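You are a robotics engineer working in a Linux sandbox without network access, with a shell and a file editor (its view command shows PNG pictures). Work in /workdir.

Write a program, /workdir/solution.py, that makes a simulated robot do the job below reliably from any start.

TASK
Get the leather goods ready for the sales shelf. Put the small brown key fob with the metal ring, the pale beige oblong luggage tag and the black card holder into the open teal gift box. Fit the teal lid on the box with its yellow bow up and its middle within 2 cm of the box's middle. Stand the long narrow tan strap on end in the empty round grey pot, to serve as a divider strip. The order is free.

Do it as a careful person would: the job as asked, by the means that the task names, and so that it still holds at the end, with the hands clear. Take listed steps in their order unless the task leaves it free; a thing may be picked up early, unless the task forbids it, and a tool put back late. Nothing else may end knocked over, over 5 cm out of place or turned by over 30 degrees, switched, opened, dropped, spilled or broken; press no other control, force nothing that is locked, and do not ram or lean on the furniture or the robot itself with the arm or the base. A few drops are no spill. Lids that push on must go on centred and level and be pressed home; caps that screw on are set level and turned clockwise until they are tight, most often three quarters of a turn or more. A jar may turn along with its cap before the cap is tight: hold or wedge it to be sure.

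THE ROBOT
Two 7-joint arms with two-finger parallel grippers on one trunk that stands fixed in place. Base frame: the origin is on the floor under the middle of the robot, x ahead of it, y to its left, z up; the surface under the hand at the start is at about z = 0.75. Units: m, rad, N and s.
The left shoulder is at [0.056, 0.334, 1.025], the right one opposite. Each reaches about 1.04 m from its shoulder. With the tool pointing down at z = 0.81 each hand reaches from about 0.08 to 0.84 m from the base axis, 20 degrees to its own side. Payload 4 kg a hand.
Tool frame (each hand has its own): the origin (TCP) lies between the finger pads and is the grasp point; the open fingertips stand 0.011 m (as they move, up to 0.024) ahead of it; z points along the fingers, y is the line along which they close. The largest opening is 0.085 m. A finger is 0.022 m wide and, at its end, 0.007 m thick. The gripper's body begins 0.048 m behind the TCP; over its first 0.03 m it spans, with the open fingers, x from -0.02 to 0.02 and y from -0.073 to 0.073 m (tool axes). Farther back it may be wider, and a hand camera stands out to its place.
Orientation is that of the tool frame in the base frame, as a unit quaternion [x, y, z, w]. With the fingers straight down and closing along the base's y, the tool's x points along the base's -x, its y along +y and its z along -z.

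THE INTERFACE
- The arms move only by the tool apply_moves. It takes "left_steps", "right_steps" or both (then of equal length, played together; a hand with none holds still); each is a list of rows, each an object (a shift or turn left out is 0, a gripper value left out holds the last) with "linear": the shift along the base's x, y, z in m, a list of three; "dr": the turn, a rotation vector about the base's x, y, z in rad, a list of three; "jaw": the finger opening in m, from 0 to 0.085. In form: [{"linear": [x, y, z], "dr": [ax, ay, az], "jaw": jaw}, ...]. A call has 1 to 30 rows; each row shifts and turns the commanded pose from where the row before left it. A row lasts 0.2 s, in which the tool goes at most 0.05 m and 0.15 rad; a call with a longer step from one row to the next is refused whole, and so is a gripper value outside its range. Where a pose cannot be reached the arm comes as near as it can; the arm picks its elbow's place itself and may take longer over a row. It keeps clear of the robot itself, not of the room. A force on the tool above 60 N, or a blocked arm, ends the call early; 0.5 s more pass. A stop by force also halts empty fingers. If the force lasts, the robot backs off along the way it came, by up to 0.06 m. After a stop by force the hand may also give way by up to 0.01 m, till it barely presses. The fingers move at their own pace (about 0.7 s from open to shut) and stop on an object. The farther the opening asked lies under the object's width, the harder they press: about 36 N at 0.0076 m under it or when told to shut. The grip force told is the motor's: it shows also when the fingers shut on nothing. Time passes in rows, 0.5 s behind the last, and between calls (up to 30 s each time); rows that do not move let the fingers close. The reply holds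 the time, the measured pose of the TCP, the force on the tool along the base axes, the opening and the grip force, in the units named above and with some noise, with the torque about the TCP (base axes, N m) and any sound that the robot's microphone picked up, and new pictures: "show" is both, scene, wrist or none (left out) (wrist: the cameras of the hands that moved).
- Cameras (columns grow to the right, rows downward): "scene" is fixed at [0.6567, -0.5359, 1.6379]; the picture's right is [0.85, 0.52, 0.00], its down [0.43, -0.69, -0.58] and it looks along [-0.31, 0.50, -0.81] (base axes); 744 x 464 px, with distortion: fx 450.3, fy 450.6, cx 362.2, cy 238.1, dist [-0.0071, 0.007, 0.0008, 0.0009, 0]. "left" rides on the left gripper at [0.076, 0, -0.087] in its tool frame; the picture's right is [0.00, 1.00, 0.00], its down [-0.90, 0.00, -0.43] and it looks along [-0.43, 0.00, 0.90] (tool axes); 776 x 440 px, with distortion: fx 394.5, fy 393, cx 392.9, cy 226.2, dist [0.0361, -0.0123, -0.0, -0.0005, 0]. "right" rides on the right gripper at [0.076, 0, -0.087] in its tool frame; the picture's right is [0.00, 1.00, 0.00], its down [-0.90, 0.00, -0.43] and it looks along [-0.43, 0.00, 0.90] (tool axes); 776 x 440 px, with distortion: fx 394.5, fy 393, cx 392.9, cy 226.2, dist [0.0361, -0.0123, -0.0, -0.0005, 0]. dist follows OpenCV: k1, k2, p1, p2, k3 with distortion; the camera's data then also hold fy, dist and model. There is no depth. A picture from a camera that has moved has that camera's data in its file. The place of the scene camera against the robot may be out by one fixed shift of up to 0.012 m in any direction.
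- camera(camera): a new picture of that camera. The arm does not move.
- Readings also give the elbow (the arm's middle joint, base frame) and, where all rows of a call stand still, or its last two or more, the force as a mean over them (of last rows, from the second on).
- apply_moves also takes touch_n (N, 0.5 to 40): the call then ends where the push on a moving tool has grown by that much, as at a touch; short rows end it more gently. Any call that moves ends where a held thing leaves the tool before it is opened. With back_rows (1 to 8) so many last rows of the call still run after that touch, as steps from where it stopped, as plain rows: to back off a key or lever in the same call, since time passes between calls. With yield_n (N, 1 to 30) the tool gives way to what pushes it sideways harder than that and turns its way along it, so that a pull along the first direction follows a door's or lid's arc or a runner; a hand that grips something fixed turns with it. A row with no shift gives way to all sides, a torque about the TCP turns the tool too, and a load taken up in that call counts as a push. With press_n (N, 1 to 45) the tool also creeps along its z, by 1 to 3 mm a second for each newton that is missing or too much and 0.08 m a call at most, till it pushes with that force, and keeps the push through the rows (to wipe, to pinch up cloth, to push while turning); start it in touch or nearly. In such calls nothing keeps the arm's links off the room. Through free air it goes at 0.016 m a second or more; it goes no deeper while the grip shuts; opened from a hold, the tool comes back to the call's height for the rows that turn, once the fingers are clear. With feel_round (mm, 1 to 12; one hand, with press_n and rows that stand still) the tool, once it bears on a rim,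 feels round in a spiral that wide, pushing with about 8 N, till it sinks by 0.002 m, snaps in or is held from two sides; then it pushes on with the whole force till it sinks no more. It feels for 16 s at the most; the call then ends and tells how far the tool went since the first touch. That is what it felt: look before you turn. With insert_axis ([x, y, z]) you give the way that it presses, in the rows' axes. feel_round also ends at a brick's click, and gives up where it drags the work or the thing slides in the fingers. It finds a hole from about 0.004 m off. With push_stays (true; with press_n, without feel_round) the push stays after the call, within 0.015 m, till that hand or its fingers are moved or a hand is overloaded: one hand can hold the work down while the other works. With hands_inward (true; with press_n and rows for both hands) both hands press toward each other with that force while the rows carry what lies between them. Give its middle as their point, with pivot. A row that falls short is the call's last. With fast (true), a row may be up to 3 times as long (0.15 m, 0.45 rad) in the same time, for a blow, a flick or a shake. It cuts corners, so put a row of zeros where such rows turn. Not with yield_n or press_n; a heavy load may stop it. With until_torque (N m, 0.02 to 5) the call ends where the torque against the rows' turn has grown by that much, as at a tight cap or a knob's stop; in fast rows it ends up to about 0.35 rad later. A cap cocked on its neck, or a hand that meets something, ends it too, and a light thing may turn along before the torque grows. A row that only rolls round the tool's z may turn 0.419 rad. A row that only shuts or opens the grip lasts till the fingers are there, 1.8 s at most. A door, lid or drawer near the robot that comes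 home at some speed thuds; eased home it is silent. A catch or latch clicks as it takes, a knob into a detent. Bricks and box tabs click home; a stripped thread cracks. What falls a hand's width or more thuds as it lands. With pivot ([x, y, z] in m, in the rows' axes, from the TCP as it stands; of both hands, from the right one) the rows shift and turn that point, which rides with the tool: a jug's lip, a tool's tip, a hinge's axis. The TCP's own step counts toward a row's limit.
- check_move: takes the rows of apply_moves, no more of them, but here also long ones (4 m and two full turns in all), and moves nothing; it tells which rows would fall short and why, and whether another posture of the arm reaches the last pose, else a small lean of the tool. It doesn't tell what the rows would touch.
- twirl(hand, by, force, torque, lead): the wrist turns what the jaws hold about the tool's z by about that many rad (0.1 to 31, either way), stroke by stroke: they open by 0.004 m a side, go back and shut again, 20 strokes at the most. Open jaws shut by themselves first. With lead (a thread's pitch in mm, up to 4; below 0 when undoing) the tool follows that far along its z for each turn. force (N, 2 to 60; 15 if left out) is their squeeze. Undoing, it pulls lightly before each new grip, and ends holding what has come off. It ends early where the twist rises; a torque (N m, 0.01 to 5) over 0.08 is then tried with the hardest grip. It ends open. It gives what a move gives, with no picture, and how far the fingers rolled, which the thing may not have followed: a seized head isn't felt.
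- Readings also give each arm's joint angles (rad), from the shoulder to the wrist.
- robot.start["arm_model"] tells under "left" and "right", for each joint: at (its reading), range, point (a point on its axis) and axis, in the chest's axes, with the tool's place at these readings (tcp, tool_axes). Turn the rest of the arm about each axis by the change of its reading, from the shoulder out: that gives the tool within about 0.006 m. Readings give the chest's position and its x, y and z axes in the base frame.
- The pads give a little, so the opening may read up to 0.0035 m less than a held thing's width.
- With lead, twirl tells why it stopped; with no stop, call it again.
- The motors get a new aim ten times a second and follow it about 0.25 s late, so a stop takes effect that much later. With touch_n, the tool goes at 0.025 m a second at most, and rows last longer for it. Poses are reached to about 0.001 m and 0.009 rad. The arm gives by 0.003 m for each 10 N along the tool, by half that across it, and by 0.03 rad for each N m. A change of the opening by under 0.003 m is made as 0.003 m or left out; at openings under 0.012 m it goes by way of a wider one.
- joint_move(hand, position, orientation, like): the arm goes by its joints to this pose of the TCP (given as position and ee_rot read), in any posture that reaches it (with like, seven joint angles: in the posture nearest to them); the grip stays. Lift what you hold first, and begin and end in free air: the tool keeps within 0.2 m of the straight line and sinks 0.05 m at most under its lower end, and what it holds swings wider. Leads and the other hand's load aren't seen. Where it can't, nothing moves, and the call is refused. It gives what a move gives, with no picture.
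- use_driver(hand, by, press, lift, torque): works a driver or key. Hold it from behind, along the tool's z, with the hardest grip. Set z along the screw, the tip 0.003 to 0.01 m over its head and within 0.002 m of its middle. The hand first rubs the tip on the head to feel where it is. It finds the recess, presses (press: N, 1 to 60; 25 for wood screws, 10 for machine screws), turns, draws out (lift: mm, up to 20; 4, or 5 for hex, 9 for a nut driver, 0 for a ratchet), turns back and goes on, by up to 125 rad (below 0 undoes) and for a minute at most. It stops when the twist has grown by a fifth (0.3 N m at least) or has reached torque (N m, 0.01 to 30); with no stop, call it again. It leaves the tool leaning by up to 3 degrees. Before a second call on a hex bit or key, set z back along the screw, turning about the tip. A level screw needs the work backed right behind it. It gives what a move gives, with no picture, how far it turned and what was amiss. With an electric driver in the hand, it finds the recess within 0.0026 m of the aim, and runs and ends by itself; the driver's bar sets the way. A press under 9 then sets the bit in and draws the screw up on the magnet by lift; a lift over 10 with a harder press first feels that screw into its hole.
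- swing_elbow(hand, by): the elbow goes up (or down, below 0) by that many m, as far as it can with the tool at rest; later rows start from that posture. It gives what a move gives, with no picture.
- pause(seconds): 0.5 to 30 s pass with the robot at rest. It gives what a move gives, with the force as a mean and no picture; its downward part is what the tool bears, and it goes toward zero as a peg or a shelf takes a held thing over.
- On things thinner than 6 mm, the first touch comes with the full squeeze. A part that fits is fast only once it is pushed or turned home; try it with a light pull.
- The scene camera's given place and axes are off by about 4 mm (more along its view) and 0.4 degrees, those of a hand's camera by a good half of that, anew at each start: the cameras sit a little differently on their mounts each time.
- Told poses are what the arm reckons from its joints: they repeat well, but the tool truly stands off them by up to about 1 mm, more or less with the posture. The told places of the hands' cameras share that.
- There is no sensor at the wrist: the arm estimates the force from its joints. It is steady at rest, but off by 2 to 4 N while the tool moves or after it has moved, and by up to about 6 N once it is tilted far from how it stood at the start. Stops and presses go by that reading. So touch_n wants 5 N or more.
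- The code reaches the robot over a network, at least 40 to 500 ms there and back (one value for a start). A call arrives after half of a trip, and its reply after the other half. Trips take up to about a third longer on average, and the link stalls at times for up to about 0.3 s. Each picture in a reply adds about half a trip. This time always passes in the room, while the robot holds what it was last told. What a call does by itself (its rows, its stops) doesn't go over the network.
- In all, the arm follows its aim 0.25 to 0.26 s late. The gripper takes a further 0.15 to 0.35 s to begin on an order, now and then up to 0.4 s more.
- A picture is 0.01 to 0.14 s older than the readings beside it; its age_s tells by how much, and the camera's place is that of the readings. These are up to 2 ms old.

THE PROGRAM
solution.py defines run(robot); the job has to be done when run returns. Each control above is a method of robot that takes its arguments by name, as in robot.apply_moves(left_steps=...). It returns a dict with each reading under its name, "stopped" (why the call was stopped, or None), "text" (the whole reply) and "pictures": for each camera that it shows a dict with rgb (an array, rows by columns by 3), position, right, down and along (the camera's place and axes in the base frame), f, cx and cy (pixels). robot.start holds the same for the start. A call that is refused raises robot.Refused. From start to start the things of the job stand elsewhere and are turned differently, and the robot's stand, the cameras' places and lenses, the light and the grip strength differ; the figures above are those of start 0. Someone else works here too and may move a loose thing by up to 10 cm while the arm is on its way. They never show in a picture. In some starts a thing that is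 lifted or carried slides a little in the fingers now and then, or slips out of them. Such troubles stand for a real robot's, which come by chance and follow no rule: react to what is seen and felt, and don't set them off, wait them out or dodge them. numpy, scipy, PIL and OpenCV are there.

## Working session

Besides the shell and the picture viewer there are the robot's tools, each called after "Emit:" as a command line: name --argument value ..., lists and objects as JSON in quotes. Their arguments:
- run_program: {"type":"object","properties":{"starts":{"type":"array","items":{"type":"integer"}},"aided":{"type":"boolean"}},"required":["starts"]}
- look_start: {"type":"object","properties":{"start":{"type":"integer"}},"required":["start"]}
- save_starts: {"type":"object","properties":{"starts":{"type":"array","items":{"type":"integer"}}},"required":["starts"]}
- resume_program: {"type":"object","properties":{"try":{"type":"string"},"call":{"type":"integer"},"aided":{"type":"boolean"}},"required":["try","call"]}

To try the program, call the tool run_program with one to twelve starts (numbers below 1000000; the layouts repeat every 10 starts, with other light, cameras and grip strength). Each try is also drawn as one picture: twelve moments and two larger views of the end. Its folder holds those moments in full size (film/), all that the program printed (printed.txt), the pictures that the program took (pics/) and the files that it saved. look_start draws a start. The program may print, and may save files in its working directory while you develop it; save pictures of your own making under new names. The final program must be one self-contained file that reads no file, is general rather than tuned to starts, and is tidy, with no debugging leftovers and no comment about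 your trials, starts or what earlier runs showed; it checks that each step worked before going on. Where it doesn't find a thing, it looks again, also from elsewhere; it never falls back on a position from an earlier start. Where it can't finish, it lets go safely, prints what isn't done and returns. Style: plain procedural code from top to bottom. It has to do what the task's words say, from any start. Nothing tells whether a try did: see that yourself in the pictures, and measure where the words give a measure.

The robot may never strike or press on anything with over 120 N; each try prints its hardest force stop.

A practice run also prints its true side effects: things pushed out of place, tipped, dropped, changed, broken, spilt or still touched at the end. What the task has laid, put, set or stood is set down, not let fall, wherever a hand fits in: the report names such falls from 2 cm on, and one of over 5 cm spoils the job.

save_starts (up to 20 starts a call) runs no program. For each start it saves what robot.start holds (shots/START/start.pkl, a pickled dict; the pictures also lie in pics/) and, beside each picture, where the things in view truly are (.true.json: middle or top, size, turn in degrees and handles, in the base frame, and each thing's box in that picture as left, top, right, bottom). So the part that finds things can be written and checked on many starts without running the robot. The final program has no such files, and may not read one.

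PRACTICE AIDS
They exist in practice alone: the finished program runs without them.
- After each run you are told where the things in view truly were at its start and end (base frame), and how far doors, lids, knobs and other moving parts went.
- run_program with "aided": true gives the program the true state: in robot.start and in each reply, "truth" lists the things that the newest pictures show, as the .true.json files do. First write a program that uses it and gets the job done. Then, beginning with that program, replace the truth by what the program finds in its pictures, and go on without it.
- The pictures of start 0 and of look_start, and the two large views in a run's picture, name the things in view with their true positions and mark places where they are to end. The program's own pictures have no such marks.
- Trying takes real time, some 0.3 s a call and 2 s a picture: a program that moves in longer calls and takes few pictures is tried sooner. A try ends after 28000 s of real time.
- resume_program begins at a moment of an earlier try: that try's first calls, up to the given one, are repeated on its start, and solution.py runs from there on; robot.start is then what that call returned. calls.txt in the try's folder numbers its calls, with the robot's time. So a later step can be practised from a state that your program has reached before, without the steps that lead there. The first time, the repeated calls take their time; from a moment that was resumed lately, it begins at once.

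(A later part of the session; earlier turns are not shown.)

```bash
cd /workdir; ls; ls dev; wc dev/sol.py; sed -n 1,420p dev/sol.py
```

```text
dev
pics
runs
shots
solution.py
start0
view
cal.pkl
cal0.py
col0.py
common.py
d9v.py
data9.py
drops.py
e1.py
e10.py
e2.py
e3.py
e4.py
e5.py
e6.py
e7.py
e8.py
e9.py
ev.py
find.pkl
lib0.py
opt_box.py
p1_see.py
rs.py
sol.py
sol_v1.py
t1.py
t2.py
t3.py
t4.py
t5.py
t6.py
t_find.py
t_mask.py
t_pose.py
t_rep.py
t_room.py
t_size.py
t_v.py
wrap.py
x1.py
 1062  6466 50612 dev/sol.py
"""Pack the key fob, luggage tag and card holder into the gift box, fit its lid and stand the strap in the pot."""
import cv2
import numpy as np
from scipy.optimize import least_squares
from scipy.spatial.transform import Rotation

TABLE = 0.75
CLEAR = TABLE + 0.21                      # height at which a hand and its load pass over the things
AREA = (0.22, 0.88, -0.62, 0.62)          # x and y limits of the search
UP = np.array([0.0, 0.0, 1.0])
SIDE = {'left': 1, 'right': -1}
GOODS = ('card holder', 'luggage tag', 'key fob')
RIM = TABLE + 0.097                       # height of the box's rim
FLOOR = 0.004                             # thickness of the box's and the pot's bottom
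LID_DEPTH = 0.026                         # how far the lid goes down over the rim

# A stance is the tool's (x, y, z, yaw, tilt, roll); at zero angles the fingers point down, the camera on the
# robot's side. These are the left hand's; the right hand's are their mirror images.
REST = (0.36, 0.36, 1.12, 0, 0, 0)
SURVEY = ((0.36, 0.25, 1.17, 0, 0, 0), (0.47, 0.2, 1.1, 0, 0, 0), (0.46, 0.27, 1.1, np.pi, 0, 0),
          (0.45, 0.25, 0.95, np.pi, 0, 0), (0.44, 0.25, 0.95, 0, 0, 0))
LOOKOUTS = ((0.38, 0.05, 1.15, 0, 0, 0), (0.56, 0.02, 1.1, 0, 0, 0), (0.52, 0.02, 1.1, np.pi, 0, 0),
            (0.46, 0.3, 1.12, np.pi / 2, 0, 0), (0.38, 0.33, 1.15, 0, 0, 0))

# Colours as ranges of (log R/G, log B/G, log G), counted from the colour of the cutting mat.
COLOURS = {
    'brown': ((0.55, -0.60, -2.0), (0.90, -0.20, -0.1)),
    'tan': ((0.42, -0.58, -1.5), (0.68, -0.24, 0.3)),
    'beige': ((0.31, -0.40, -1.2), (0.48, -0.15, 0.6)),
    'yellow': ((0.22, -1.30, -1.3), (0.52, -0.40, 0.7)),
    'black': ((0.12, -0.15, -3.0), (0.36, 0.10, -0.7)),
    'grey': ((0.13, -0.13, -1.5), (0.31, 0.05, 0.8)),
    'white': ((0.05, -0.10, -0.3), (0.31, 0.10, 0.8)),
    'teal': ((-3.0, -0.10, -2.2), (-0.11, 0.18, 0.4)),
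    'slate': ((-0.25, -0.03, -3.5), (0.17, 0.28, -0.6)),
    'mat': ((-0.10, -0.08, -0.8), (0.13, 0.08, 0.7)),
}


# ---------------------------------------------------------------- geometry

def turn(vector):
    return Rotation.from_rotvec(vector).as_matrix()


def pose_of(position, axes=np.eye(3)):
    pose = np.eye(4)
    pose[:3, :3], pose[:3, 3] = axes, position
    return pose


def flat_pose(position, yaw):
    return pose_of(position, turn(UP * yaw))


def carry(pose, points):
    return np.asarray(points) @ pose[:3, :3].T + pose[:3, 3]


def yaw_of(pose):
    return np.arctan2(pose[1, 0], pose[0, 0])


def heading(yaw):
    return np.array([np.cos(yaw), np.sin(yaw), 0.0])


def nearest(angle, period, wanted):
    """The angle plus the whole number of periods that brings it nearest to the wanted one."""
    return angle + np.round((wanted - angle) / period) * period


def lattice(xs, ys, zs):
    return np.stack(np.meshgrid(xs, ys, zs, indexing='ij'), -1).reshape(-1, 3).astype(float)


def patch(half_x, half_y, z, nx, ny):
    return lattice(np.linspace(-half_x, half_x, nx), np.linspace(-half_y, half_y, ny), [z])


def sides(half_x, half_y, z, corner=0.0, step=0.003):
    """Points along the straight sides of a rectangle, each followed by its outward normal."""
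    rows = []
    for sign in (-1, 1):
        for x in np.linspace(corner - half_x, half_x - corner, max(3, int(2 * (half_x - corner) / step))):
            rows.append([x, sign * half_y, z, 0, sign, 0])
        for y in np.linspace(corner - half_y, half_y - corner, max(3, int(2 * (half_y - corner) / step))):
            rows.append([sign * half_x, y, z, sign, 0, 0])
    return np.array(rows)


def circle(radius, z, count):
    normals = np.array([heading(angle) for angle in np.arange(count) * 2 * np.pi / count])
    return np.hstack([normals * radius + UP * z, normals])


# ---------------------------------------------------------------- the things
# A thing's frame lies on its underside, with x along its length.
#   half, height, body: the room that it takes up      period: the turn after which it looks the same
#   colour, core, z: its main colour, the half width of the area so coloured and the height of that area
#   marks: (points, colour, whether the points have that colour)
#   edge: its outline, across which tone @ contrast falls by more than step on the way out
#   foot: the height of the outline where a side faces the camera
#   notch: points in it and points beside it, which are darker

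def leather_piece(half_x, half_y, corner, colour):
    return {
        'half': (half_x, half_y), 'height': 0.003, 'period': np.pi, 'colour': colour, 'core': half_y, 'z': 0.003,
        'body': sides(half_x, half_y, 0.003, corner / 2, 0.01)[:, :3],
        'marks': [(patch(half_x - 0.005, half_y - 0.004, 0.003, 8, 4), colour, True),
                  (sides(half_x + 0.005, half_y + 0.005, 0.003, 0.005, 0.009)[:, :3], colour, False)],
        'edge': sides(half_x, half_y, 0.0028, corner, 0.002), 'foot': 0.0002, 'contrast': (1, -1, 0), 'step': 0.2}


def key_fob():
    """Found by its leather part; the ring may lie beyond either end."""
    return {**leather_piece(0.025, 0.011, 0.006, 'brown'), 'half': (0.047, 0.0135), 'height': 0.007,
            'body': np.vstack([patch(0.036, 0.0135, 0.003, 5, 2), patch(0.047, 0.005, 0.003, 2, 2)])}


def card_holder():
    """Found by its black pocket; the thin grey flap stands out on the +y side."""
    edge = sides(0.0503, 0.0293, 0, 0.005, 0.002)
    edge[:, 2] = 0.0044 + edge[:, 1] * 0.062
    ring = sides(0.056, 0.035, 0.003, 0.005, 0.01)
    return {
        'half': (0.051, 0.04), 'height': 0.007, 'period': 2 * np.pi, 'colour': 'black', 'core': 0.029, 'z': 0.004,
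        'body': np.vstack([lattice([-0.0505, 0.0505], [-0.028, 0, 0.035], [0.003]),
                           lattice([-0.041, 0, 0.041], [-0.0295, 0.044], [0.003])]),
        'marks': [(patch(0.045, 0.021, 0.004, 8, 5) - [0, 0.003, 0], 'black', True),
                  (ring[ring[:, 4] < 1, :3], 'black', False),
                  (patch(0.04, 0.002, 0.001, 8, 2) + [0, 0.036, 0], 'grey', True)],
        'edge': edge[(edge[:, 4] < 1) | (abs(edge[:, 0]) > 0.04)], 'foot': 0.0005, 'contrast': (0, 0, -1), 'step': 0.2,
        'notch': (patch(0.004, 0.002, 0.003, 3, 3) + [0, 0.0255, 0],
                  lattice([-0.019, -0.016, 0.016, 0.019], [0.023, 0.026], [0.006]))}


def box_lid():
    """The ribbon runs along y."""
    plain = [-0.063, -0.05, -0.035, 0.035, 0.05, 0.063]
    edge = sides(0.0694, 0.0694, 0.027, 0.008)
    return {
        'half': (0.0695, 0.0695), 'height': 0.052, 'period': np.pi, 'colour': 'teal', 'core': 0.069, 'z': 0.029,
        'body': lattice([-0.0695, 0.0695], [-0.0695, 0.0695], [0, 0.028]),
        'marks': [(lattice(plain, plain, [0.029]), 'teal', True),
                  (lattice([-0.004, 0.004], [-0.063, -0.054, -0.045, 0.045, 0.054, 0.063], [0.029]), 'yellow', True),
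                  (sides(0.09, 0.09, 0.012, 0.01, 0.02)[:, :3], 'teal', False)],
        'edge': edge[abs(edge[:, 0]) > 0.013], 'foot': 0.0, 'contrast': (-1, 0, 0), 'step': 0.08}


def gift_box():
    """Found by its grey inside, which ends at the thin teal rim."""
    return {
        'half': (0.0655, 0.0655), 'height': 0.097, 'period': np.pi / 2, 'colour': 'grey', 'core': 0.064, 'z': 0.097,
        'marks': [(sides(0.058, 0.058, 0.097, 0, 0.012)[:, :3], 'grey', True),
                  (patch(0.04, 0.04, 0.097, 4, 4), 'mat', False),
                  (sides(0.07, 0.07, 0.097, 0, 0.012)[:, :3], 'grey', False)],
        'edge': sides(0.0641, 0.0641, 0.097, 0.003), 'contrast': (1, 0, 0), 'step': 0.06}


def round_pot():
    """Found by its dark mouth."""
    return {
        'half': (0.0, 0.0), 'radius': 0.032, 'height': 0.085, 'period': 0.1, 'colour': 'slate', 'core': 0.03, 'z': 0.085,
        'marks': [(np.vstack([circle(0.025, 0.085, 20), circle(0.012, 0.085, 8)])[:, :3], 'slate', True),
                  (circle(0.038, 0.085, 24)[:, :3], 'slate', False)],
        'edge': circle(0.031, 0.085, 60), 'contrast': (0, 0, -1), 'step': 0.2}


THINGS = {
    'card holder': card_holder(),
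    'luggage tag': leather_piece(0.05, 0.03, 0.008, 'beige'),
    'key fob': key_fob(),
    'strap': leather_piece(0.065, 0.015, 0.007, 'tan'),
    'lid': box_lid(),
    'box': gift_box(),
    'pot': round_pot(),
}

# How each is taken: its width in the fingers, the opening before, the height of the fingertips on it, the tool's
# skew and roll against it, and the choices of (shift along the thing, tilt), best first.
UPRIGHT = ((0, 0), (0, 0.2), (0, -0.2))
GRIPS = {
    'card holder': {'width': 0.0592, 'open': 0.07, 'z': 0, 'skew': 0, 'roll': -0.035, 'choices': UPRIGHT},
    'luggage tag': {'width': 0.0595, 'open': 0.072, 'z': 0, 'skew': 0, 'roll': 0, 'choices': UPRIGHT},
    'key fob': {'width': 0.0224, 'open': 0.036, 'z': 0, 'skew': 0, 'roll': 0, 'choices': UPRIGHT},
    'strap': {'width': 0.0295, 'open': 0.044, 'z': 0, 'skew': 0, 'roll': 0, 'choices': ((-0.05, -0.26), (-0.05, -0.1))},
    'lid': {'width': 0.018, 'open': 0.04, 'z': 0.029, 'skew': 0.15, 'roll': 0, 'choices': ((0, 0),)},
}


# ---------------------------------------------------------------- the hand

def fingertip(width):
    """How far the fingertips stand ahead of the tool's origin at this opening."""
    return np.sqrt(0.0575 ** 2 - (width / 2 - 0.0055) ** 2) - 0.033


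def finger_blocks(width):
    """Both fingers as tapered blocks in the tool frame; each end of a block is (x0, x1, y0, y1, z)."""
    tip, pad, knuckle = fingertip(width), width / 2, 0.063 + width * 0.07
    finger = [((-0.011, 0.011, pad, pad + 0.007, tip), (-0.011, 0.011, pad, pad + 0.015, tip - 0.035)),
              ((-0.014, 0.014, pad, pad + 0.015, tip - 0.033), (-0.014, 0.014, pad, pad + 0.031, tip - 0.047)),
              ((-0.014, 0.014, pad, pad + 0.031, tip - 0.047), (-0.014, 0.014, 0.03, knuckle, -0.07)),
              ((-0.02, 0.02, pad + 0.006, pad + 0.018, tip - 0.04), (-0.02, 0.02, 0.008, 0.025, -0.078)),
              ((-0.014, 0.014, 0.03, knuckle, -0.07), (-0.014, 0.014, 0.03, knuckle, -0.09))]
    return finger + [[(x0, x1, -y1, -y0, z) for x0, x1, y0, y1, z in block] for block in finger]


def hand_points(width):
    """Points that fill the fingers, the palm, the camera and the wrist."""
    body = [((-0.0375, 0.0375, -0.0375, 0.0375, -0.075), (-0.046, 0.046, -0.046, 0.046, -0.135)),
            ((-0.065, 0.096, -0.021, 0.021, -0.082), (-0.065, 0.096, -0.021, 0.021, -0.12)),
            ((-0.046, 0.08, -0.046, 0.046, -0.135), (-0.046, 0.08, -0.046, 0.046, -0.17))]
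    points = []
    for front, back in np.array(finger_blocks(width) + body):
        for x0, x1, y0, y1, z in np.linspace(front, back, 2 + int(abs(front[4] - back[4]) / 0.012)):
            points.append(lattice(np.linspace(x0, x1, 2 + int((x1 - x0) / 0.016)),
                                  np.linspace(y0, y1, 2 + int((y1 - y0) / 0.016)), [z]))
    return np.vstack(points)


def stance_pose(stance):
    return pose_of(stance[:3], turn(UP * stance[3]) @ turn([0, np.pi + stance[4], 0]) @ turn([stance[5], 0, 0]))


def wrist_yaw(hand, yaw):
    """The same yaw, within the full turn that this wrist has."""
    return nearest(yaw, 2 * np.pi, SIDE[hand] * 1.65)


def stance_of(hand, pose):
    return np.r_[pose[:3, 3], wrist_yaw(hand, np.arctan2(-pose[1, 0], -pose[0, 0])),
                 np.arcsin(pose[2, 0]), np.arctan2(-pose[2, 1], -pose[2, 2])]


def at_height(stance, z):
    return np.r_[stance[:2], z, stance[3:]]


def shifted(stance, shift):
    return np.r_[stance[:3] + shift, stance[3:]]


def mirrored(hand, stance):
    return np.array(stance, float) * [1, SIDE[hand], 1, SIDE[hand], 1, 1]


# ---------------------------------------------------------------- pictures

def project(view, points):
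    local = (np.asarray(points) - view['eye']) @ view['axes']
    depth = np.maximum(local[..., 2], 0.01)
    x, y = np.clip(local[..., 0] / depth, -1.8, 1.8), np.clip(local[..., 1] / depth, -1.8, 1.8)
    k1, k2, p1, p2, k3 = view['dist']
    r2 = np.minimum(x * x + y * y, 2)
    gain = 1 + r2 * (k1 + r2 * (k2 + r2 * k3))
    return np.stack([view['cx'] + view['f'] * (x * gain + 2 * p1 * x * y + p2 * (r2 + 2 * x * x)),
                     view['cy'] + view['fy'] * (y * gain + p1 * (r2 + 2 * y * y) + 2 * p2 * x * y)], -1)


def sample(image, pixels):
    pixels = pixels.astype(np.float32)
    return cv2.remap(image, pixels[..., 0], pixels[..., 1], cv2.INTER_LINEAR)


def mask_at(mask, pixels):
    """The mask at these pixels, False outside the picture."""
    column, row = np.moveaxis(np.rint(pixels).astype(int), -1, 0)
    inside = (column >= 0) & (column < mask.shape[1]) & (row >= 0) & (row < mask.shape[0])
    return inside & mask[np.where(inside, row, 0), np.where(inside, column, 0)]


def level_grid(step, z=TABLE, area=AREA):
    x, y = np.meshgrid(np.arange(area[0], area[1], step), np.arange(area[2], area[3], step))
    return np.stack([x, y, np.full(x.shape, z)], -1)


def hide(view, corners, margin):
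    """The view without the pixels that the hull of these corners covers."""
    mask = view['clear'].astype(np.uint8)
    hull = cv2.convexHull(np.rint(project(view, corners)).astype(np.int32))
    cv2.fillConvexPoly(mask, hull, 0)
    cv2.polylines(mask, [hull], True, 0, 2 * margin)
    return {**view, 'clear': mask > 0}


def remount(view, mount):
    """The view after a small shift and turn of the camera on its mount."""
    return {**view, 'eye': view['eye'] + view['axes'] @ mount[:3], 'axes': view['axes'] @ turn(mount[3:])}


def make_view(picture, tool, width, mount, mat):
    """A picture as tones counted from the mat's, with its camera and the pixels that the fingers leave clear."""
    red, green, blue = cv2.split(np.log(cv2.GaussianBlur(picture['rgb'].astype(np.float32), (0, 0), 0.7) + 4))
    view = remount({
        'eye': np.array(picture['position'], float),
        'axes': np.array([picture['right'], picture['down'], picture['along']], float).T,
        'f': picture['f'], 'fy': picture.get('fy', picture['f']), 'cx': picture['cx'], 'cy': picture['cy'],
        'dist': picture.get('dist', [0.0] * 5), 'tool': tool,
        'tone': np.dstack([red - green, blue - green, green]) - np.float32(mat),
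        'clear': np.pad(np.ones(np.array(green.shape) - 2, bool), 1)}, mount)
    for block in finger_blocks(width):
        view = hide(view, carry(tool, np.vstack([lattice(end[:2], end[2:4], end[4:]) for end in block])), 3)
    return view


def coloured(view, colour):
    return (cv2.inRange(view['tone'], *COLOURS[colour]) > 0) & view['clear']


def bare_table(view):
    bare = (coloured(view, 'mat') | coloured(view, 'white')).astype(np.uint8)
    return cv2.morphologyEx(bare, cv2.MORPH_CLOSE, np.ones((11, 11), np.uint8)) > 0


def mat_tone(views):
    """The commonest greenish tone on the table."""
    tones = []
    for view in views:
        pixels = project(view, level_grid(0.006))
        tones.append(sample(view['tone'], pixels)[mask_at(view['clear'], pixels)])
    tones = np.vstack(tones)
    tones = tones[(tones[:, 0] < -0.08) & (tones[:, 0] > -0.45) & (tones[:, 2] > 4)]
    mat = np.median(tones, 0)
    for _ in range(5):
        mat = np.median(tones[np.hypot(*(tones - mat)[:, :2].T) < 0.08], 0)
    return mat


def texture_matches(first, second, half=13, reach=14):
    """Pairs of places, in pixels, at which two maps of the table show the same texture."""
    mask = np.pad((first[1] & second[1])[30:-30, 30:-30], 30)
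    corners = cv2.goodFeaturesToTrack(np.clip(first[0], -0.1, 0.1), 150, 0.05, 15, mask=mask, blockSize=9)
    pairs, wide = [], half + reach
    for x, y in [] if corners is None else corners[:, 0].astype(int):
        score = cv2.matchTemplate(second[0][y - wide:y + wide + 1, x - wide:x + wide + 1],
                                  first[0][y - half:y + half + 1, x - half:x + half + 1], cv2.TM_CCOEFF_NORMED)
        _, best, _, (i, j) = cv2.minMaxLoc(score)
        if best > 0.85 and 0 < i < 2 * reach and 0 < j < 2 * reach:
            before, after = score[[j, j - 1], [i - 1, i]], score[[j, j + 1], [i + 1, i]]
            fine = (after - before) / (2 * np.maximum(2 * best - before - after, 1e-6))
            pairs.append([[x, y], fine + [x + i - reach, y + j - reach]])
    return np.array(pairs)


def find_mount(views):
    """The shift and turn of the camera on its mount with which its views of the table agree best."""
    grid, maps, matches = level_grid(0.001), [], []
    for view in views:
        pixels = project(view, grid)
        light = sample(np.ascontiguousarray(view['tone'][..., 2]), pixels)
        maps.append((cv2.GaussianBlur(light, (0, 0), 1) - cv2.GaussianBlur(light, (0, 0), 4),
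                     cv2.erode(mask_at(view['clear'], pixels).astype(np.uint8), np.ones((41, 41), np.uint8))))
    for i in range(len(views)):
        for j in range(i):
            pairs = texture_matches(maps[i], maps[j])
            if len(pairs) > 3:
                places = grid[0, 0] + np.pad(pairs * 0.001, ((0, 0), (0, 0), (0, 1)))
                matches.append([(views[k], (places[:, n] - views[k]['eye']) @ views[k]['axes'])
                                for n, k in enumerate((i, j))])

    def on_table(view, rays, mount):
        view = remount(view, mount)
        rays = rays @ view['axes'].T
        return (view['eye'] + rays * (TABLE - view['eye'][2]) / rays[:, 2:])[:, :2].ravel()

    def misfit(mount):
        gaps = [(on_table(*first, mount) - on_table(*second, mount)) / 0.0005 for first, second in matches]
        return np.concatenate(gaps + [mount / 0.004])

    mount = np.zeros(6)
    for scale in (4, 1):
        mount = least_squares(misfit, mount, loss='cauchy', f_scale=scale, x_scale=0.001).x
    return mount


# ---------------------------------------------------------------- finding a thing in a picture

LYING = np.array([0.02, 0.02, 1e-5, 1e-5, 1e-5, 0.3])
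LOOSE = np.array([0.02, 0.02, 0.01, 0.1, 0.1, 0.3])


def colour_agreement(view, thing, poses):
    """For each pose: how well the colours agree with the thing's marks, and which share of it is in view."""
    agreement, seen = [], []
    for points, colour, wanted in thing['marks']:
        pixels = project(view, points @ poses[:, :3, :3].transpose(0, 2, 1) + poses[:, None, :3, 3])
        clear = mask_at(view['clear'], pixels)
        right = clear & (mask_at(coloured(view, colour), pixels) == wanted)
        agreement.append((right.sum(1) + 1) / (clear.sum(1) + 1))
        seen.append(clear.mean(1))
    return np.prod(agreement, 0), seen[0]


def likely_poses(view, thing, base, area):
    """The few poses in the area at which the colours suggest the thing, lying flat at the height base."""
    step = thing['core'] / 10 + 0.002
    grid = level_grid(step, base + thing['z'], area)
    pixels, size = project(view, grid), (int(thing['core'] * 1.6 / step) | 1,) * 2
    shown = cv2.blur(mask_at(coloured(view, thing['colour']), pixels).astype(np.float32), size)
    clear = cv2.blur(mask_at(view['clear'], pixels).astype(np.float32), size)
    spots = grid[(shown > 0.45 * clear) & (clear > 0.1)] - UP * thing['z']
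    if not len(spots):
        return []
    yaws = np.arange(0, thing['period'], 0.11)
    poses = np.tile([flat_pose(np.zeros(3), yaw) for yaw in yaws], (len(spots), 1, 1))
    poses[:, :3, 3] = np.repeat(spots, len(yaws), 0)
    agreement, seen = np.hstack([colour_agreement(view, thing, poses[i:i + 5000]) for i in range(0, len(poses), 5000)])
    score, found = agreement * np.minimum(1, seen / 0.6), []
    while len(found) < 4 and score.max() > 0.2:
        found.append(poses[score.argmax()])
        near = np.linalg.norm(poses[:, :3, 3] - found[-1][:3, 3], axis=1) < 0.02
        score[near & (poses[:, :3, 0] @ found[-1][:3, 0] > 0)] = 0
    return found


def find_edges(view, thing, pose, reach):
    """Search across the thing's outline for the picture's edges. For each point of the outline this gives the point,
    the edge's pixel, the direction of the search, the pixels to a millimetre, and whether it is visible and found."""
```

```bash
cd /workdir; sed -n 420,860p dev/sol.py
```

```text
    the edge's pixel, the direction of the search, the pixels to a millimetre, and whether it is visible and found."""
    edge, normal = thing['edge'][:, :3].copy(), thing['edge'][:, 3:] @ pose[:3, :3].T
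    edge[np.sum((view['eye'] - carry(pose, edge)) * normal, 1) > 0, 2] = thing.get('foot', thing['z'])
    points = carry(pose, edge)
    pixels = project(view, points)
    along = project(view, points + np.cross(pose[:3, 2], normal) * 0.001) - pixels
    across = along[:, ::-1] * [1, -1] / np.maximum(np.linalg.norm(along, axis=1, keepdims=True), 1e-9)
    per_mm = np.sum((project(view, points + normal * 0.001) - pixels) * across, 1)
    across *= np.sign(per_mm)[:, None]
    span = int(2 * max(2, reach * 1000 * np.median(abs(per_mm)))) + 4
    line = pixels[:, None] + np.arange(-span, span + 1)[:, None] / 2 * across[:, None]
    clear, profile = mask_at(view['clear'], line), sample(view['tone'] @ np.float32(thing['contrast']), line)
    fall = (profile[:, :-6] - profile[:, 6:]) * (clear[:, :-6] & clear[:, 6:])
    peak = fall[:, 1:-1].argmax(1) + 1
    before, top, after = (fall[np.arange(len(edge)), peak + k] for k in (-1, 0, 1))
    fine = np.clip((after - before) / (2 * np.maximum(2 * top - before - after, 1e-6)), -1, 1)
    visible = clear[:, span - 4:span + 5].all(1)
    target = pixels + ((peak + 3 - span + fine) / 2)[:, None] * across
    return edge, target, across, abs(per_mm), visible, visible & (top > thing['step'])


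def fit_thing(view, name, pose, freedom=LYING, reaches=(0.007, 0.004, 0.002)):
    """Pull the thing's outline onto the picture's edges; freedom is how far the pose may give along and about its
    axes. Returns the pose, how well outline and colours agree (0 to 1) and the share of the outline in view."""
    thing, start, change = THINGS[name], pose, np.zeros(6)
    for reach in reaches:
        edge, target, across, per_mm, visible, found = find_edges(view, thing, pose, reach)
        if found.sum() < 10:
            return pose, 0.0, visible.mean()

        def misfit(change):
            pixels = project(view, carry(start @ pose_of(change[:3], turn(change[3:])), edge))
            return np.r_[np.sum((pixels - target) * across, 1)[found], change / freedom]

        scale = max(0.7, reach * 250 * np.median(per_mm))
        change = least_squares(misfit, change, loss='cauchy', f_scale=scale, x_scale=freedom).x
        pose = start @ pose_of(change[:3], turn(change[3:]))
    fitting = np.sum(abs(misfit(change)[:-6]) < np.maximum(1, reach * 500 * per_mm[found])) / visible.sum()
    return pose, fitting * colour_agreement(view, thing, pose[None])[0][0], visible.mean()


def notch_shows(view, thing, pose):
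    if 'notch' not in thing:
        return True
    inside, beside = (np.median(sample(view['tone'], project(view, carry(pose, [points])))[0, :, 2])
                      for points in thing['notch'])
    return inside > beside + 0.2


def best_sighting(view, name, area=AREA, least_visible=0.7, base=TABLE):
    """The thing's best pose in this view and a score for it, or (None, 0). On the table it lies flat."""
    best = None, 0.0
    for pose in likely_poses(view, THINGS[name], base, area):
        if base > TABLE:
            pose, _, _ = fit_thing(view, name, pose, LOOSE, (0.014, 0.01))
        pose, quality, visible = fit_thing(view, name, pose, LOOSE if base > TABLE else LYING)
        if quality > 0.45 and visible > least_visible and quality * visible > best[1] and notch_shows(view, THINGS[name], pose):
            best = pose, quality * visible
    return best


def around(pose, reach):
    return pose[0, 3] - reach, pose[0, 3] + reach, pose[1, 3] - reach, pose[1, 3] + reach


# ---------------------------------------------------------------- moving and looking

def tool_pose(job, hand):
    reading = job['reading']
    return pose_of(reading[hand + '_position'], Rotation.from_quat(reading[hand + '_ee_rot']).as_matrix())


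def opening(job, hand):
    return job['reading'][hand + '_gripper_width']


def grips(job, hand):
    return job['reading'][hand + '_grasp_force'] > 8 and opening(job, hand) > 0.002


def holds(job, hand, name):
    return grips(job, hand) and abs(opening(job, hand) - GRIPS[name]['width']) < 0.004


def rows_between(start, end, step=0.04, swing=0.14):
    change = end - start
    count = int(max(np.linalg.norm(change[:3]) / step, abs(change[3:]).sum() / swing)) + 1
    axes = [stance_pose(stance)[:3, :3] for stance in np.linspace(start, end, count + 1)]
    return [{'linear': (change[:3] / count).tolist(), 'dr': Rotation.from_matrix(b @ a.T).as_rotvec().tolist()}
            for a, b in zip(axes, axes[1:])]


def arrived(job, hand, stance):
    """Whether the hand is at the stance; the commanded stance is kept in step either way."""
    gap = np.linalg.inv(stance_pose(stance)) @ tool_pose(job, hand)
    there = (not job['reading']['stopped'] and np.linalg.norm(gap[:3, 3]) < 0.005
             and Rotation.from_matrix(gap[:3, :3]).magnitude() < 0.03)
    job['aim'][hand] = stance if there else stance_of(hand, tool_pose(job, hand))
    return there


def move(job, hand, stance, jaw=None, step=0.04, touch=None):
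    """Go straight to the stance; with touch, stop at a push of so many newtons. True if the hand got there."""
    start, rows = job['aim'][hand], rows_between(job['aim'][hand], stance, step)
    if jaw is not None:
        rows[0]['jaw'] = jaw
    for i in range(0, len(rows), 30):
        job['reading'] = job['robot'].apply_moves(**{hand + '_steps': rows[i:i + 30]}, **({'touch_n': touch} if touch else {}))
        if not arrived(job, hand, start + (stance - start) * min(1, (i + 30) / len(rows))):
            if 'force on the tool changed' in (job['reading']['stopped'] or '') and np.allclose(start[3:], stance[3:]):
                way = (stance - start)[:3] / np.linalg.norm((stance - start)[:3])
                job['aim'][hand] = shifted(start, way * ((job['aim'][hand] - start)[:3] @ way))
            return False
    return True


def move_both(job, stance):
    """Bring the left hand to the stance and the right hand to its mirror image, with open fingers."""
    rows = {hand: rows_between(job['aim'][hand], mirrored(hand, stance)) for hand in SIDE}
    count = max(len(own) for own in rows.values())
    for own in rows.values():
        own += [{'linear': [0, 0, 0]}] * (count - len(own))
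        own[0]['jaw'] = 0.085
    for i in range(0, count, 30):
        job['reading'] = job['robot'].apply_moves(**{hand + '_steps': rows[hand][i:i + 30] for hand in SIDE})
    for hand in SIDE:
        arrived(job, hand, mirrored(hand, stance))


def set_jaw(job, hand, width):
    job['reading'] = job['robot'].apply_moves(**{hand + '_steps': [{'jaw': width}] + [{'linear': [0, 0, 0]}] * 2})


def rise(job, hand, z=CLEAR):
    """Go straight up to the height, on from wherever a stop ends the move."""
    for _ in range(3):
        if job['aim'][hand][2] < z - 0.002:
            move(job, hand, at_height(job['aim'][hand], z), step=0.025)


def travel(job, hand, stance, jaw=None):
    """Go over everything to a stance in free air, with the other hand out of the way."""
    other = 'left' if hand == 'right' else 'right'
    if np.linalg.norm(job['aim'][other][:2] - mirrored(other, REST)[:2]) > 0.02:
        rise(job, other)
        move(job, other, mirrored(other, REST))
    rise(job, hand)
    return move(job, hand, stance, jaw)


def in_reach(job, hand, stances):
    rows, start = [], job['aim'][hand]
    for stance in stances:
        rows, start = rows + rows_between(start, stance, 0.12, 0.42), stance
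    return 'every row is in reach' in job['robot'].check_move(**{hand + '_steps': rows[:30]})['text']


def settle(job, hand):
    """Let the hand come to rest, and count its further moves from where it then is."""
    job['reading'] = job['robot'].pause(seconds=0.5)
    job['aim'][hand] = np.r_[tool_pose(job, hand)[:3, 3], job['aim'][hand][3:]]


def snapshot(job, hand):
    settle(job, hand)
    return job['robot'].camera(camera=hand)['pictures'][hand], tool_pose(job, hand), opening(job, hand)


def look(job, hand):
    return make_view(*snapshot(job, hand), job['mount'][hand], job['mat'][hand])


def survey(job):
    """Look over the table with both hands, calibrate their cameras on it and note where the things are."""
    shots = {hand: [] for hand in SIDE}
    for stance in SURVEY:
        move_both(job, stance)
        for hand in SIDE:
            shots[hand].append(snapshot(job, hand))
    move_both(job, REST)
    for hand in SIDE:
        views = [make_view(*shot, np.zeros(6), np.zeros(3)) for shot in shots[hand]]
        job['mat'][hand], job['mount'][hand] = mat_tone(views), find_mount(views)
        job['survey'] += [make_view(*shot, job['mount'][hand], job['mat'][hand]) for shot in shots[hand][:3]]
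    for view in job['survey']:
        view['bare'] = bare_table(view)
    for name in THINGS:
        pose, _ = max((best_sighting(view, name) for view in job['survey']), key=lambda sighting: sighting[1])
        if pose is not None:
            job['where'][name] = pose


def notice(job, view, name, least_visible=0.7):
    """Note where the view shows the thing, if it does: near its last place if that is known, else anywhere.
    The lid may also lie on the box."""
    area = around(job['where'][name], 0.14) if name in job['where'] else AREA
    sightings = [best_sighting(view, name, area, least_visible)]
    if name == 'lid' and job['lid_moved'] and 'box' in job['where']:
        sightings.append(best_sighting(view, name, around(job['where']['box'], 0.14), least_visible, RIM - LID_DEPTH / 2))
    pose, _ = max(sightings, key=lambda sighting: sighting[1])
    if pose is not None:
        job['where'][name] = pose
    return pose is not None


def search(job, name, hands=tuple(SIDE)):
    """Look for the thing from one place after another, starting on the side where it was last."""
    last = job['where'].pop(name, np.eye(4))
    for hand in sorted(hands, key=lambda hand: -SIDE[hand] * last[1, 3]):
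        for stance in LOOKOUTS:
            travel(job, hand, mirrored(hand, stance), 0.085)
            if notice(job, look(job, hand), name):
                return True
    return False


def look_over(job, hand, name, yaw):
    """Look at the thing from above, and at the tall things round it. Returns the view if it shows the thing."""
    travel(job, hand, np.r_[job['where'][name][:2, 3], CLEAR + 0.03, yaw, 0, 0], 0.085)
    view = look(job, hand)
    for other in ('box', 'lid', 'pot'):
        if other != name and other in job['where'] and (other == 'pot' or not job['lid_moved']):
            notice(job, view, other)
    return view if notice(job, view, name) else None


# ---------------------------------------------------------------- planning

def room(job, points, skip):
    """The least distance from the points, and all above them, to the known things other than skip."""
    least = 0.03
    for name, pose in job['where'].items():
        if name not in skip:
            thing, local = THINGS[name], (points - pose[:3, 3]) @ pose[:3, :3]
            beside = np.hypot(*np.maximum(abs(local[:, :2]) - thing['half'], 0).T) - thing.get('radius', 0)
            least = min(least, np.maximum(beside, local[:, 2] - thing['height']).min())
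    return least


def unseen_share(job, points):
    """The share of the points through which no picture of the survey saw the bare table."""
    return 1 - np.any([mask_at(view['bare'], project(view, points)) for view in job['survey']], 0).mean()


def risk(job, points):
    """A cost for bringing the raised parts of the hand where unknown things may stand."""
    raised = points[(points[:, 2] > TABLE + 0.04) & (points[:, 2] < TABLE + 0.16)]
    return unseen_share(job, raised) if len(raised) else 0.0


def touching(spot, angles, width):
    """The stance in which the fingertips, so far open, just touch a level surface with their middle at the spot."""
    axes = stance_pose(np.r_[0, 0, 0, angles])[:3, :3]
    tips = patch(0.011, width / 2 + 0.005, fingertip(width), 2, 2) @ axes.T
    return np.r_[spot[:2] - tips.mean(0)[:2], spot[2] - tips[:, 2].min(), angles]


def grasps(job, hand, name, pose):
    """All ways to take the thing at this pose, best first, as (cost, room round the hand, stance)."""
    grip, found = GRIPS[name], []
    points = hand_points(grip['open'])
    for flip in (0, np.pi):
        for rank, (along, tilt) in enumerate(grip['choices']):
            angles = grip['skew'] + flip, tilt, grip['roll'] * np.cos(flip)
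            tool = pose @ stance_pose(touching(heading(flip) * along + UP * grip['z'], angles, grip['open']))
            stance, placed = stance_of(hand, tool), carry(tool, points)
            free = room(job, placed, [name])
            cost = max(0, 1 - free / 0.015) + 0.5 * (rank > 0) + 2 * risk(job, placed)
            found.append((cost + 0.05 * abs(stance[3] - SIDE[hand] * 0.5), free, stance))
    return sorted(found, key=lambda grasp: grasp[0])


def choose_grasp(job, hand, name):
    for _, free, stance in grasps(job, hand, name, job['where'][name]):
        failed = any(np.linalg.norm(stance - other) < 0.02 for other in job['blocked'])
        if free > 0.005 and not failed and in_reach(job, hand, [at_height(stance, CLEAR), stance]):
            return stance
    return None


def slides(job, hand, name):
    """Ways to slide a flat piece to where the hand has room, best first, as (cost, stance, shift)."""
    pose, thing, fist, found = job['where'][name], THINGS[name], hand_points(0), []
    outline = sides(*np.add(thing['half'], 0.012), 0, 0, 0.01)[:, :3]
    start_room = room(job, carry(pose, thing['body']), [name])
    for distance in (0.02, 0.035, 0.05, 0.07, 0.09):
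        for way in np.arange(16) * np.pi / 8:
            shift = heading(way) * distance
            swept = np.vstack([carry(pose, thing['body']) + shift * share for share in (0.25, 0.5, 0.75, 1)])
            if room(job, swept, [name]) < min(start_room, 0.008) - 0.001:
                continue
            after = pose_of(shift) @ pose
            free = max(grasp[1] for grasp in grasps(job, hand, name, after) if -0.5 < SIDE[hand] * grasp[2][3] < 4.4)
            if free < 0.012:
                continue
            fresh = carry(after, outline)
            fresh = fresh[(abs(carry(np.linalg.inv(pose), fresh)[:, :2]) > np.add(thing['half'], 0.004)).any(1)]
            cost = 5 * distance - 20 * min(free, 0.022) + 3 * unseen_share(job, fresh)
            for yaw in SIDE[hand] * np.arange(-0.4, 3.6, 0.4):
                for tilt in (0, 0.3, -0.3):
                    stance = touching(pose[:3, 3] + UP * thing['z'], [yaw, tilt, 0], 0)
                    placed = carry(stance_pose(stance), fist)
                    free = room(job, np.vstack([placed, placed + shift / 2, placed + shift]), [name])
                    if free > 0.005:
                        found.append((cost - 20 * min(free, 0.015) + abs(tilt) / 3 + abs(yaw) / 50, stance, shift))
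        if len(found) > 60:
            break
    return sorted(found, key=lambda slide: slide[0])


def box_entry(job, hand):
    """The stance in which the fingers and their load stand on the box's floor, along its diagonal."""
    name, held = job['loads'][hand]['name'], job['loads'][hand]['held']
    box, width = job['where']['box'], GRIPS[name]['width'] + 0.007
    whole = hand_points(width)
    points = np.vstack([whole[whole[:, 2] > fingertip(width) - 0.095], carry(held, THINGS[name]['body'])])
    diagonal = nearest(yaw_of(box) + np.pi / 4, np.pi / 2, SIDE[hand] * 0.5)
    found = []
    for yaw in diagonal + np.arange(-0.12, 0.13, 0.02):
        inside = points @ stance_pose(np.r_[0, 0, 0, yaw, 0, 0])[:3, :3].T @ box[:3, :3]
        low, high = inside.min(0), inside.max(0)
        position = carry(box, [-(low[0] + high[0]) / 2, -(low[1] + high[1]) / 2, FLOOR - low[2]])
        found.append(((high - low)[:2].max(), np.r_[position, yaw, 0, 0]))
    return min(found, key=lambda entry: entry[0])[1]


def pot_entries(job, hand):
    """Stances in which the held strap stands in the pot, leaning a little away from the hand; best first."""
    pot, lean, points, found = job['where']['pot'], 0.17, hand_points(0.06), []
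    foot, head = sorted(carry(job['loads'][hand]['held'], [[-0.065, 0, 0.0015], [0.065, 0, 0.0015]]), key=lambda end: end[0])
    tilt = np.pi / 2 - lean - np.arctan2(foot[2] - head[2], head[0] - foot[0])
    shoulder = np.array([0.056, SIDE[hand] * 0.334, 1.025])
    for yaw in SIDE[hand] * np.arange(0.8, 4.75, 0.26):
        axes = stance_pose(np.r_[0, 0, 0, yaw, tilt, 0])[:3, :3]
        stance = np.r_[pot[:3, 3] - heading(yaw) * 0.006 + UP * (FLOOR + 0.002) - axes @ foot, yaw, tilt, 0]
        placed = carry(stance_pose(stance), points)
        free = room(job, placed, ['strap', 'pot'])
        stretch = np.linalg.norm(stance[:3] - 0.31 * axes[:, 2] - shoulder)
        if free > 0.008:
            found.append((3 * abs(stretch - 0.48) + 0.1 * abs(abs(yaw) - 2.6) - 20 * free + risk(job, placed), stance))
    return [stance for _, stance in sorted(found, key=lambda entry: entry[0])]


# ---------------------------------------------------------------- taking and putting

def lower(job, hand, stance, beyond):
    """Go straight down to the stance and at most so far beyond it, until the hand feels a touch.
    Returns how far above the stance it stopped."""
    start = at_height(job['aim'][hand], stance[2] + 0.012)
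    if job['aim'][hand][2] <= start[2] or move(job, hand, start, step=0.005, touch=7):
        move(job, hand, at_height(start, stance[2] - beyond), step=0.002, touch=5)
    return tool_pose(job, hand)[2, 3] - stance[2]


def make_room(job, hand, name):
    """Slide a flat piece away from what stands too near it, with the shut fingertips pressed on its middle."""
    for _, stance, shift in slides(job, hand, name)[:8]:
        if in_reach(job, hand, [at_height(stance, CLEAR), stance, shifted(stance, shift)]):
            if travel(job, hand, at_height(stance, CLEAR), 0.0) and lower(job, hand, stance, 0.008) < 0.01:
                pressing = shifted(job['aim'][hand], -0.0025 * UP)
                move(job, hand, pressing)
                move(job, hand, shifted(pressing, shift), step=0.005)
                job['where'][name] = pose_of(shift) @ job['where'][name]
            rise(job, hand)
            return


def in_fingers(view, name, held):
    """The held thing's pose in the tool frame as the view shows it, or None if it has shifted far."""
    if name == 'lid':
        pose, quality, _ = fit_thing(view, name, view['tool'] @ held, LOOSE, (0.005, 0.003, 0.002))
    else:
        pose, quality, _ = fit_thing(view, name, view['tool'] @ held, LYING, (0.007, 0.004))
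    now = np.linalg.inv(view['tool']) @ pose
    change = np.linalg.inv(held) @ now
    steady = np.linalg.norm(change[:3, 3]) < 0.008 and Rotation.from_matrix(change[:3, :3]).magnitude() < 0.1
    return now if quality > 0.45 and steady else None


def take(job, name, target):
    """Grip the thing and lift it. Returns the hand that has it, or None."""
    grip, before = GRIPS[name], job['where'][name]
    hand = 'left' if before[1, 3] + job['where'][target][1, 3] > 0 else 'right'
    stance = choose_grasp(job, hand, name)
    if look_over(job, hand, name, 0.0 if stance is None else stance[3]) is None:
        search(job, name)
        return None
    pose = job['where'][name]
    if np.linalg.norm(pose[:3, 3] - before[:3, 3]) > 0.03:
        return None
    stance = choose_grasp(job, hand, name)
    if stance is None:
        make_room(job, hand, name)
        return None
    above = at_height(stance, max(CLEAR - 0.03, stance[2] + 0.05))
    if not move(job, hand, above, grip['open']) or lower(job, hand, stance, 0.006) > 0.009:
        job['blocked'].append(stance)
        rise(job, hand)
        return None

    seen, quality, _ = fit_thing(look(job, hand), name, pose, reaches=(0.005, 0.003))
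    if quality < 0.45 or np.linalg.norm(seen[:2, 3] - pose[:2, 3]) > 0.004:
        rise(job, hand)
        return None
    advance = (fingertip(grip['width']) - fingertip(grip['open'])) * np.cos(stance[4])
    move(job, hand, shifted(job['aim'][hand], UP * (advance + (0.001 if grip['z'] else -0.0005))))
    set_jaw(job, hand, 0.0)
    held = np.linalg.inv(tool_pose(job, hand)) @ seen
    held[1, 3] = 0
    job['loads'][hand] = {'name': name, 'from': job['aim'][hand], 'held': held}
    if holds(job, hand, name) and move(job, hand, shifted(job['aim'][hand], 0.02 * UP), step=0.007):
        rise(job, hand)
    if holds(job, hand, name):
        return hand
    put_back(job, hand)
    return None


def let_go(job, hand, width):
    """Open the fingers so far and lift the hand clear. The load is noted as lying under the hand."""
    load = job['loads'].pop(hand)
    pose = tool_pose(job, hand) @ load['held']
    job['where'][load['name']] = flat_pose(np.r_[pose[:2, 3], TABLE], yaw_of(pose))
    set_jaw(job, hand, width)
    rise(job, hand)


def put_back(job, hand):
    """Set down what the hand still has where it was taken from."""
    load = job['loads'][hand]
    for _ in range(3):
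        if grips(job, hand) and np.linalg.norm(job['aim'][hand][:2] - load['from'][:2]) > 0.005:
            travel(job, hand, at_height(load['from'], max(CLEAR, job['aim'][hand][2])))
            settle(job, hand)
    if grips(job, hand):
        lower(job, hand, load['from'], 0.004)
    let_go(job, hand, min(0.085, opening(job, hand) + 0.012))


def look_past_load(job, hand, target, stance, least_visible):
    """From the stance, measure how the load lies in the fingers and where the target stands; if the target has gone,
```

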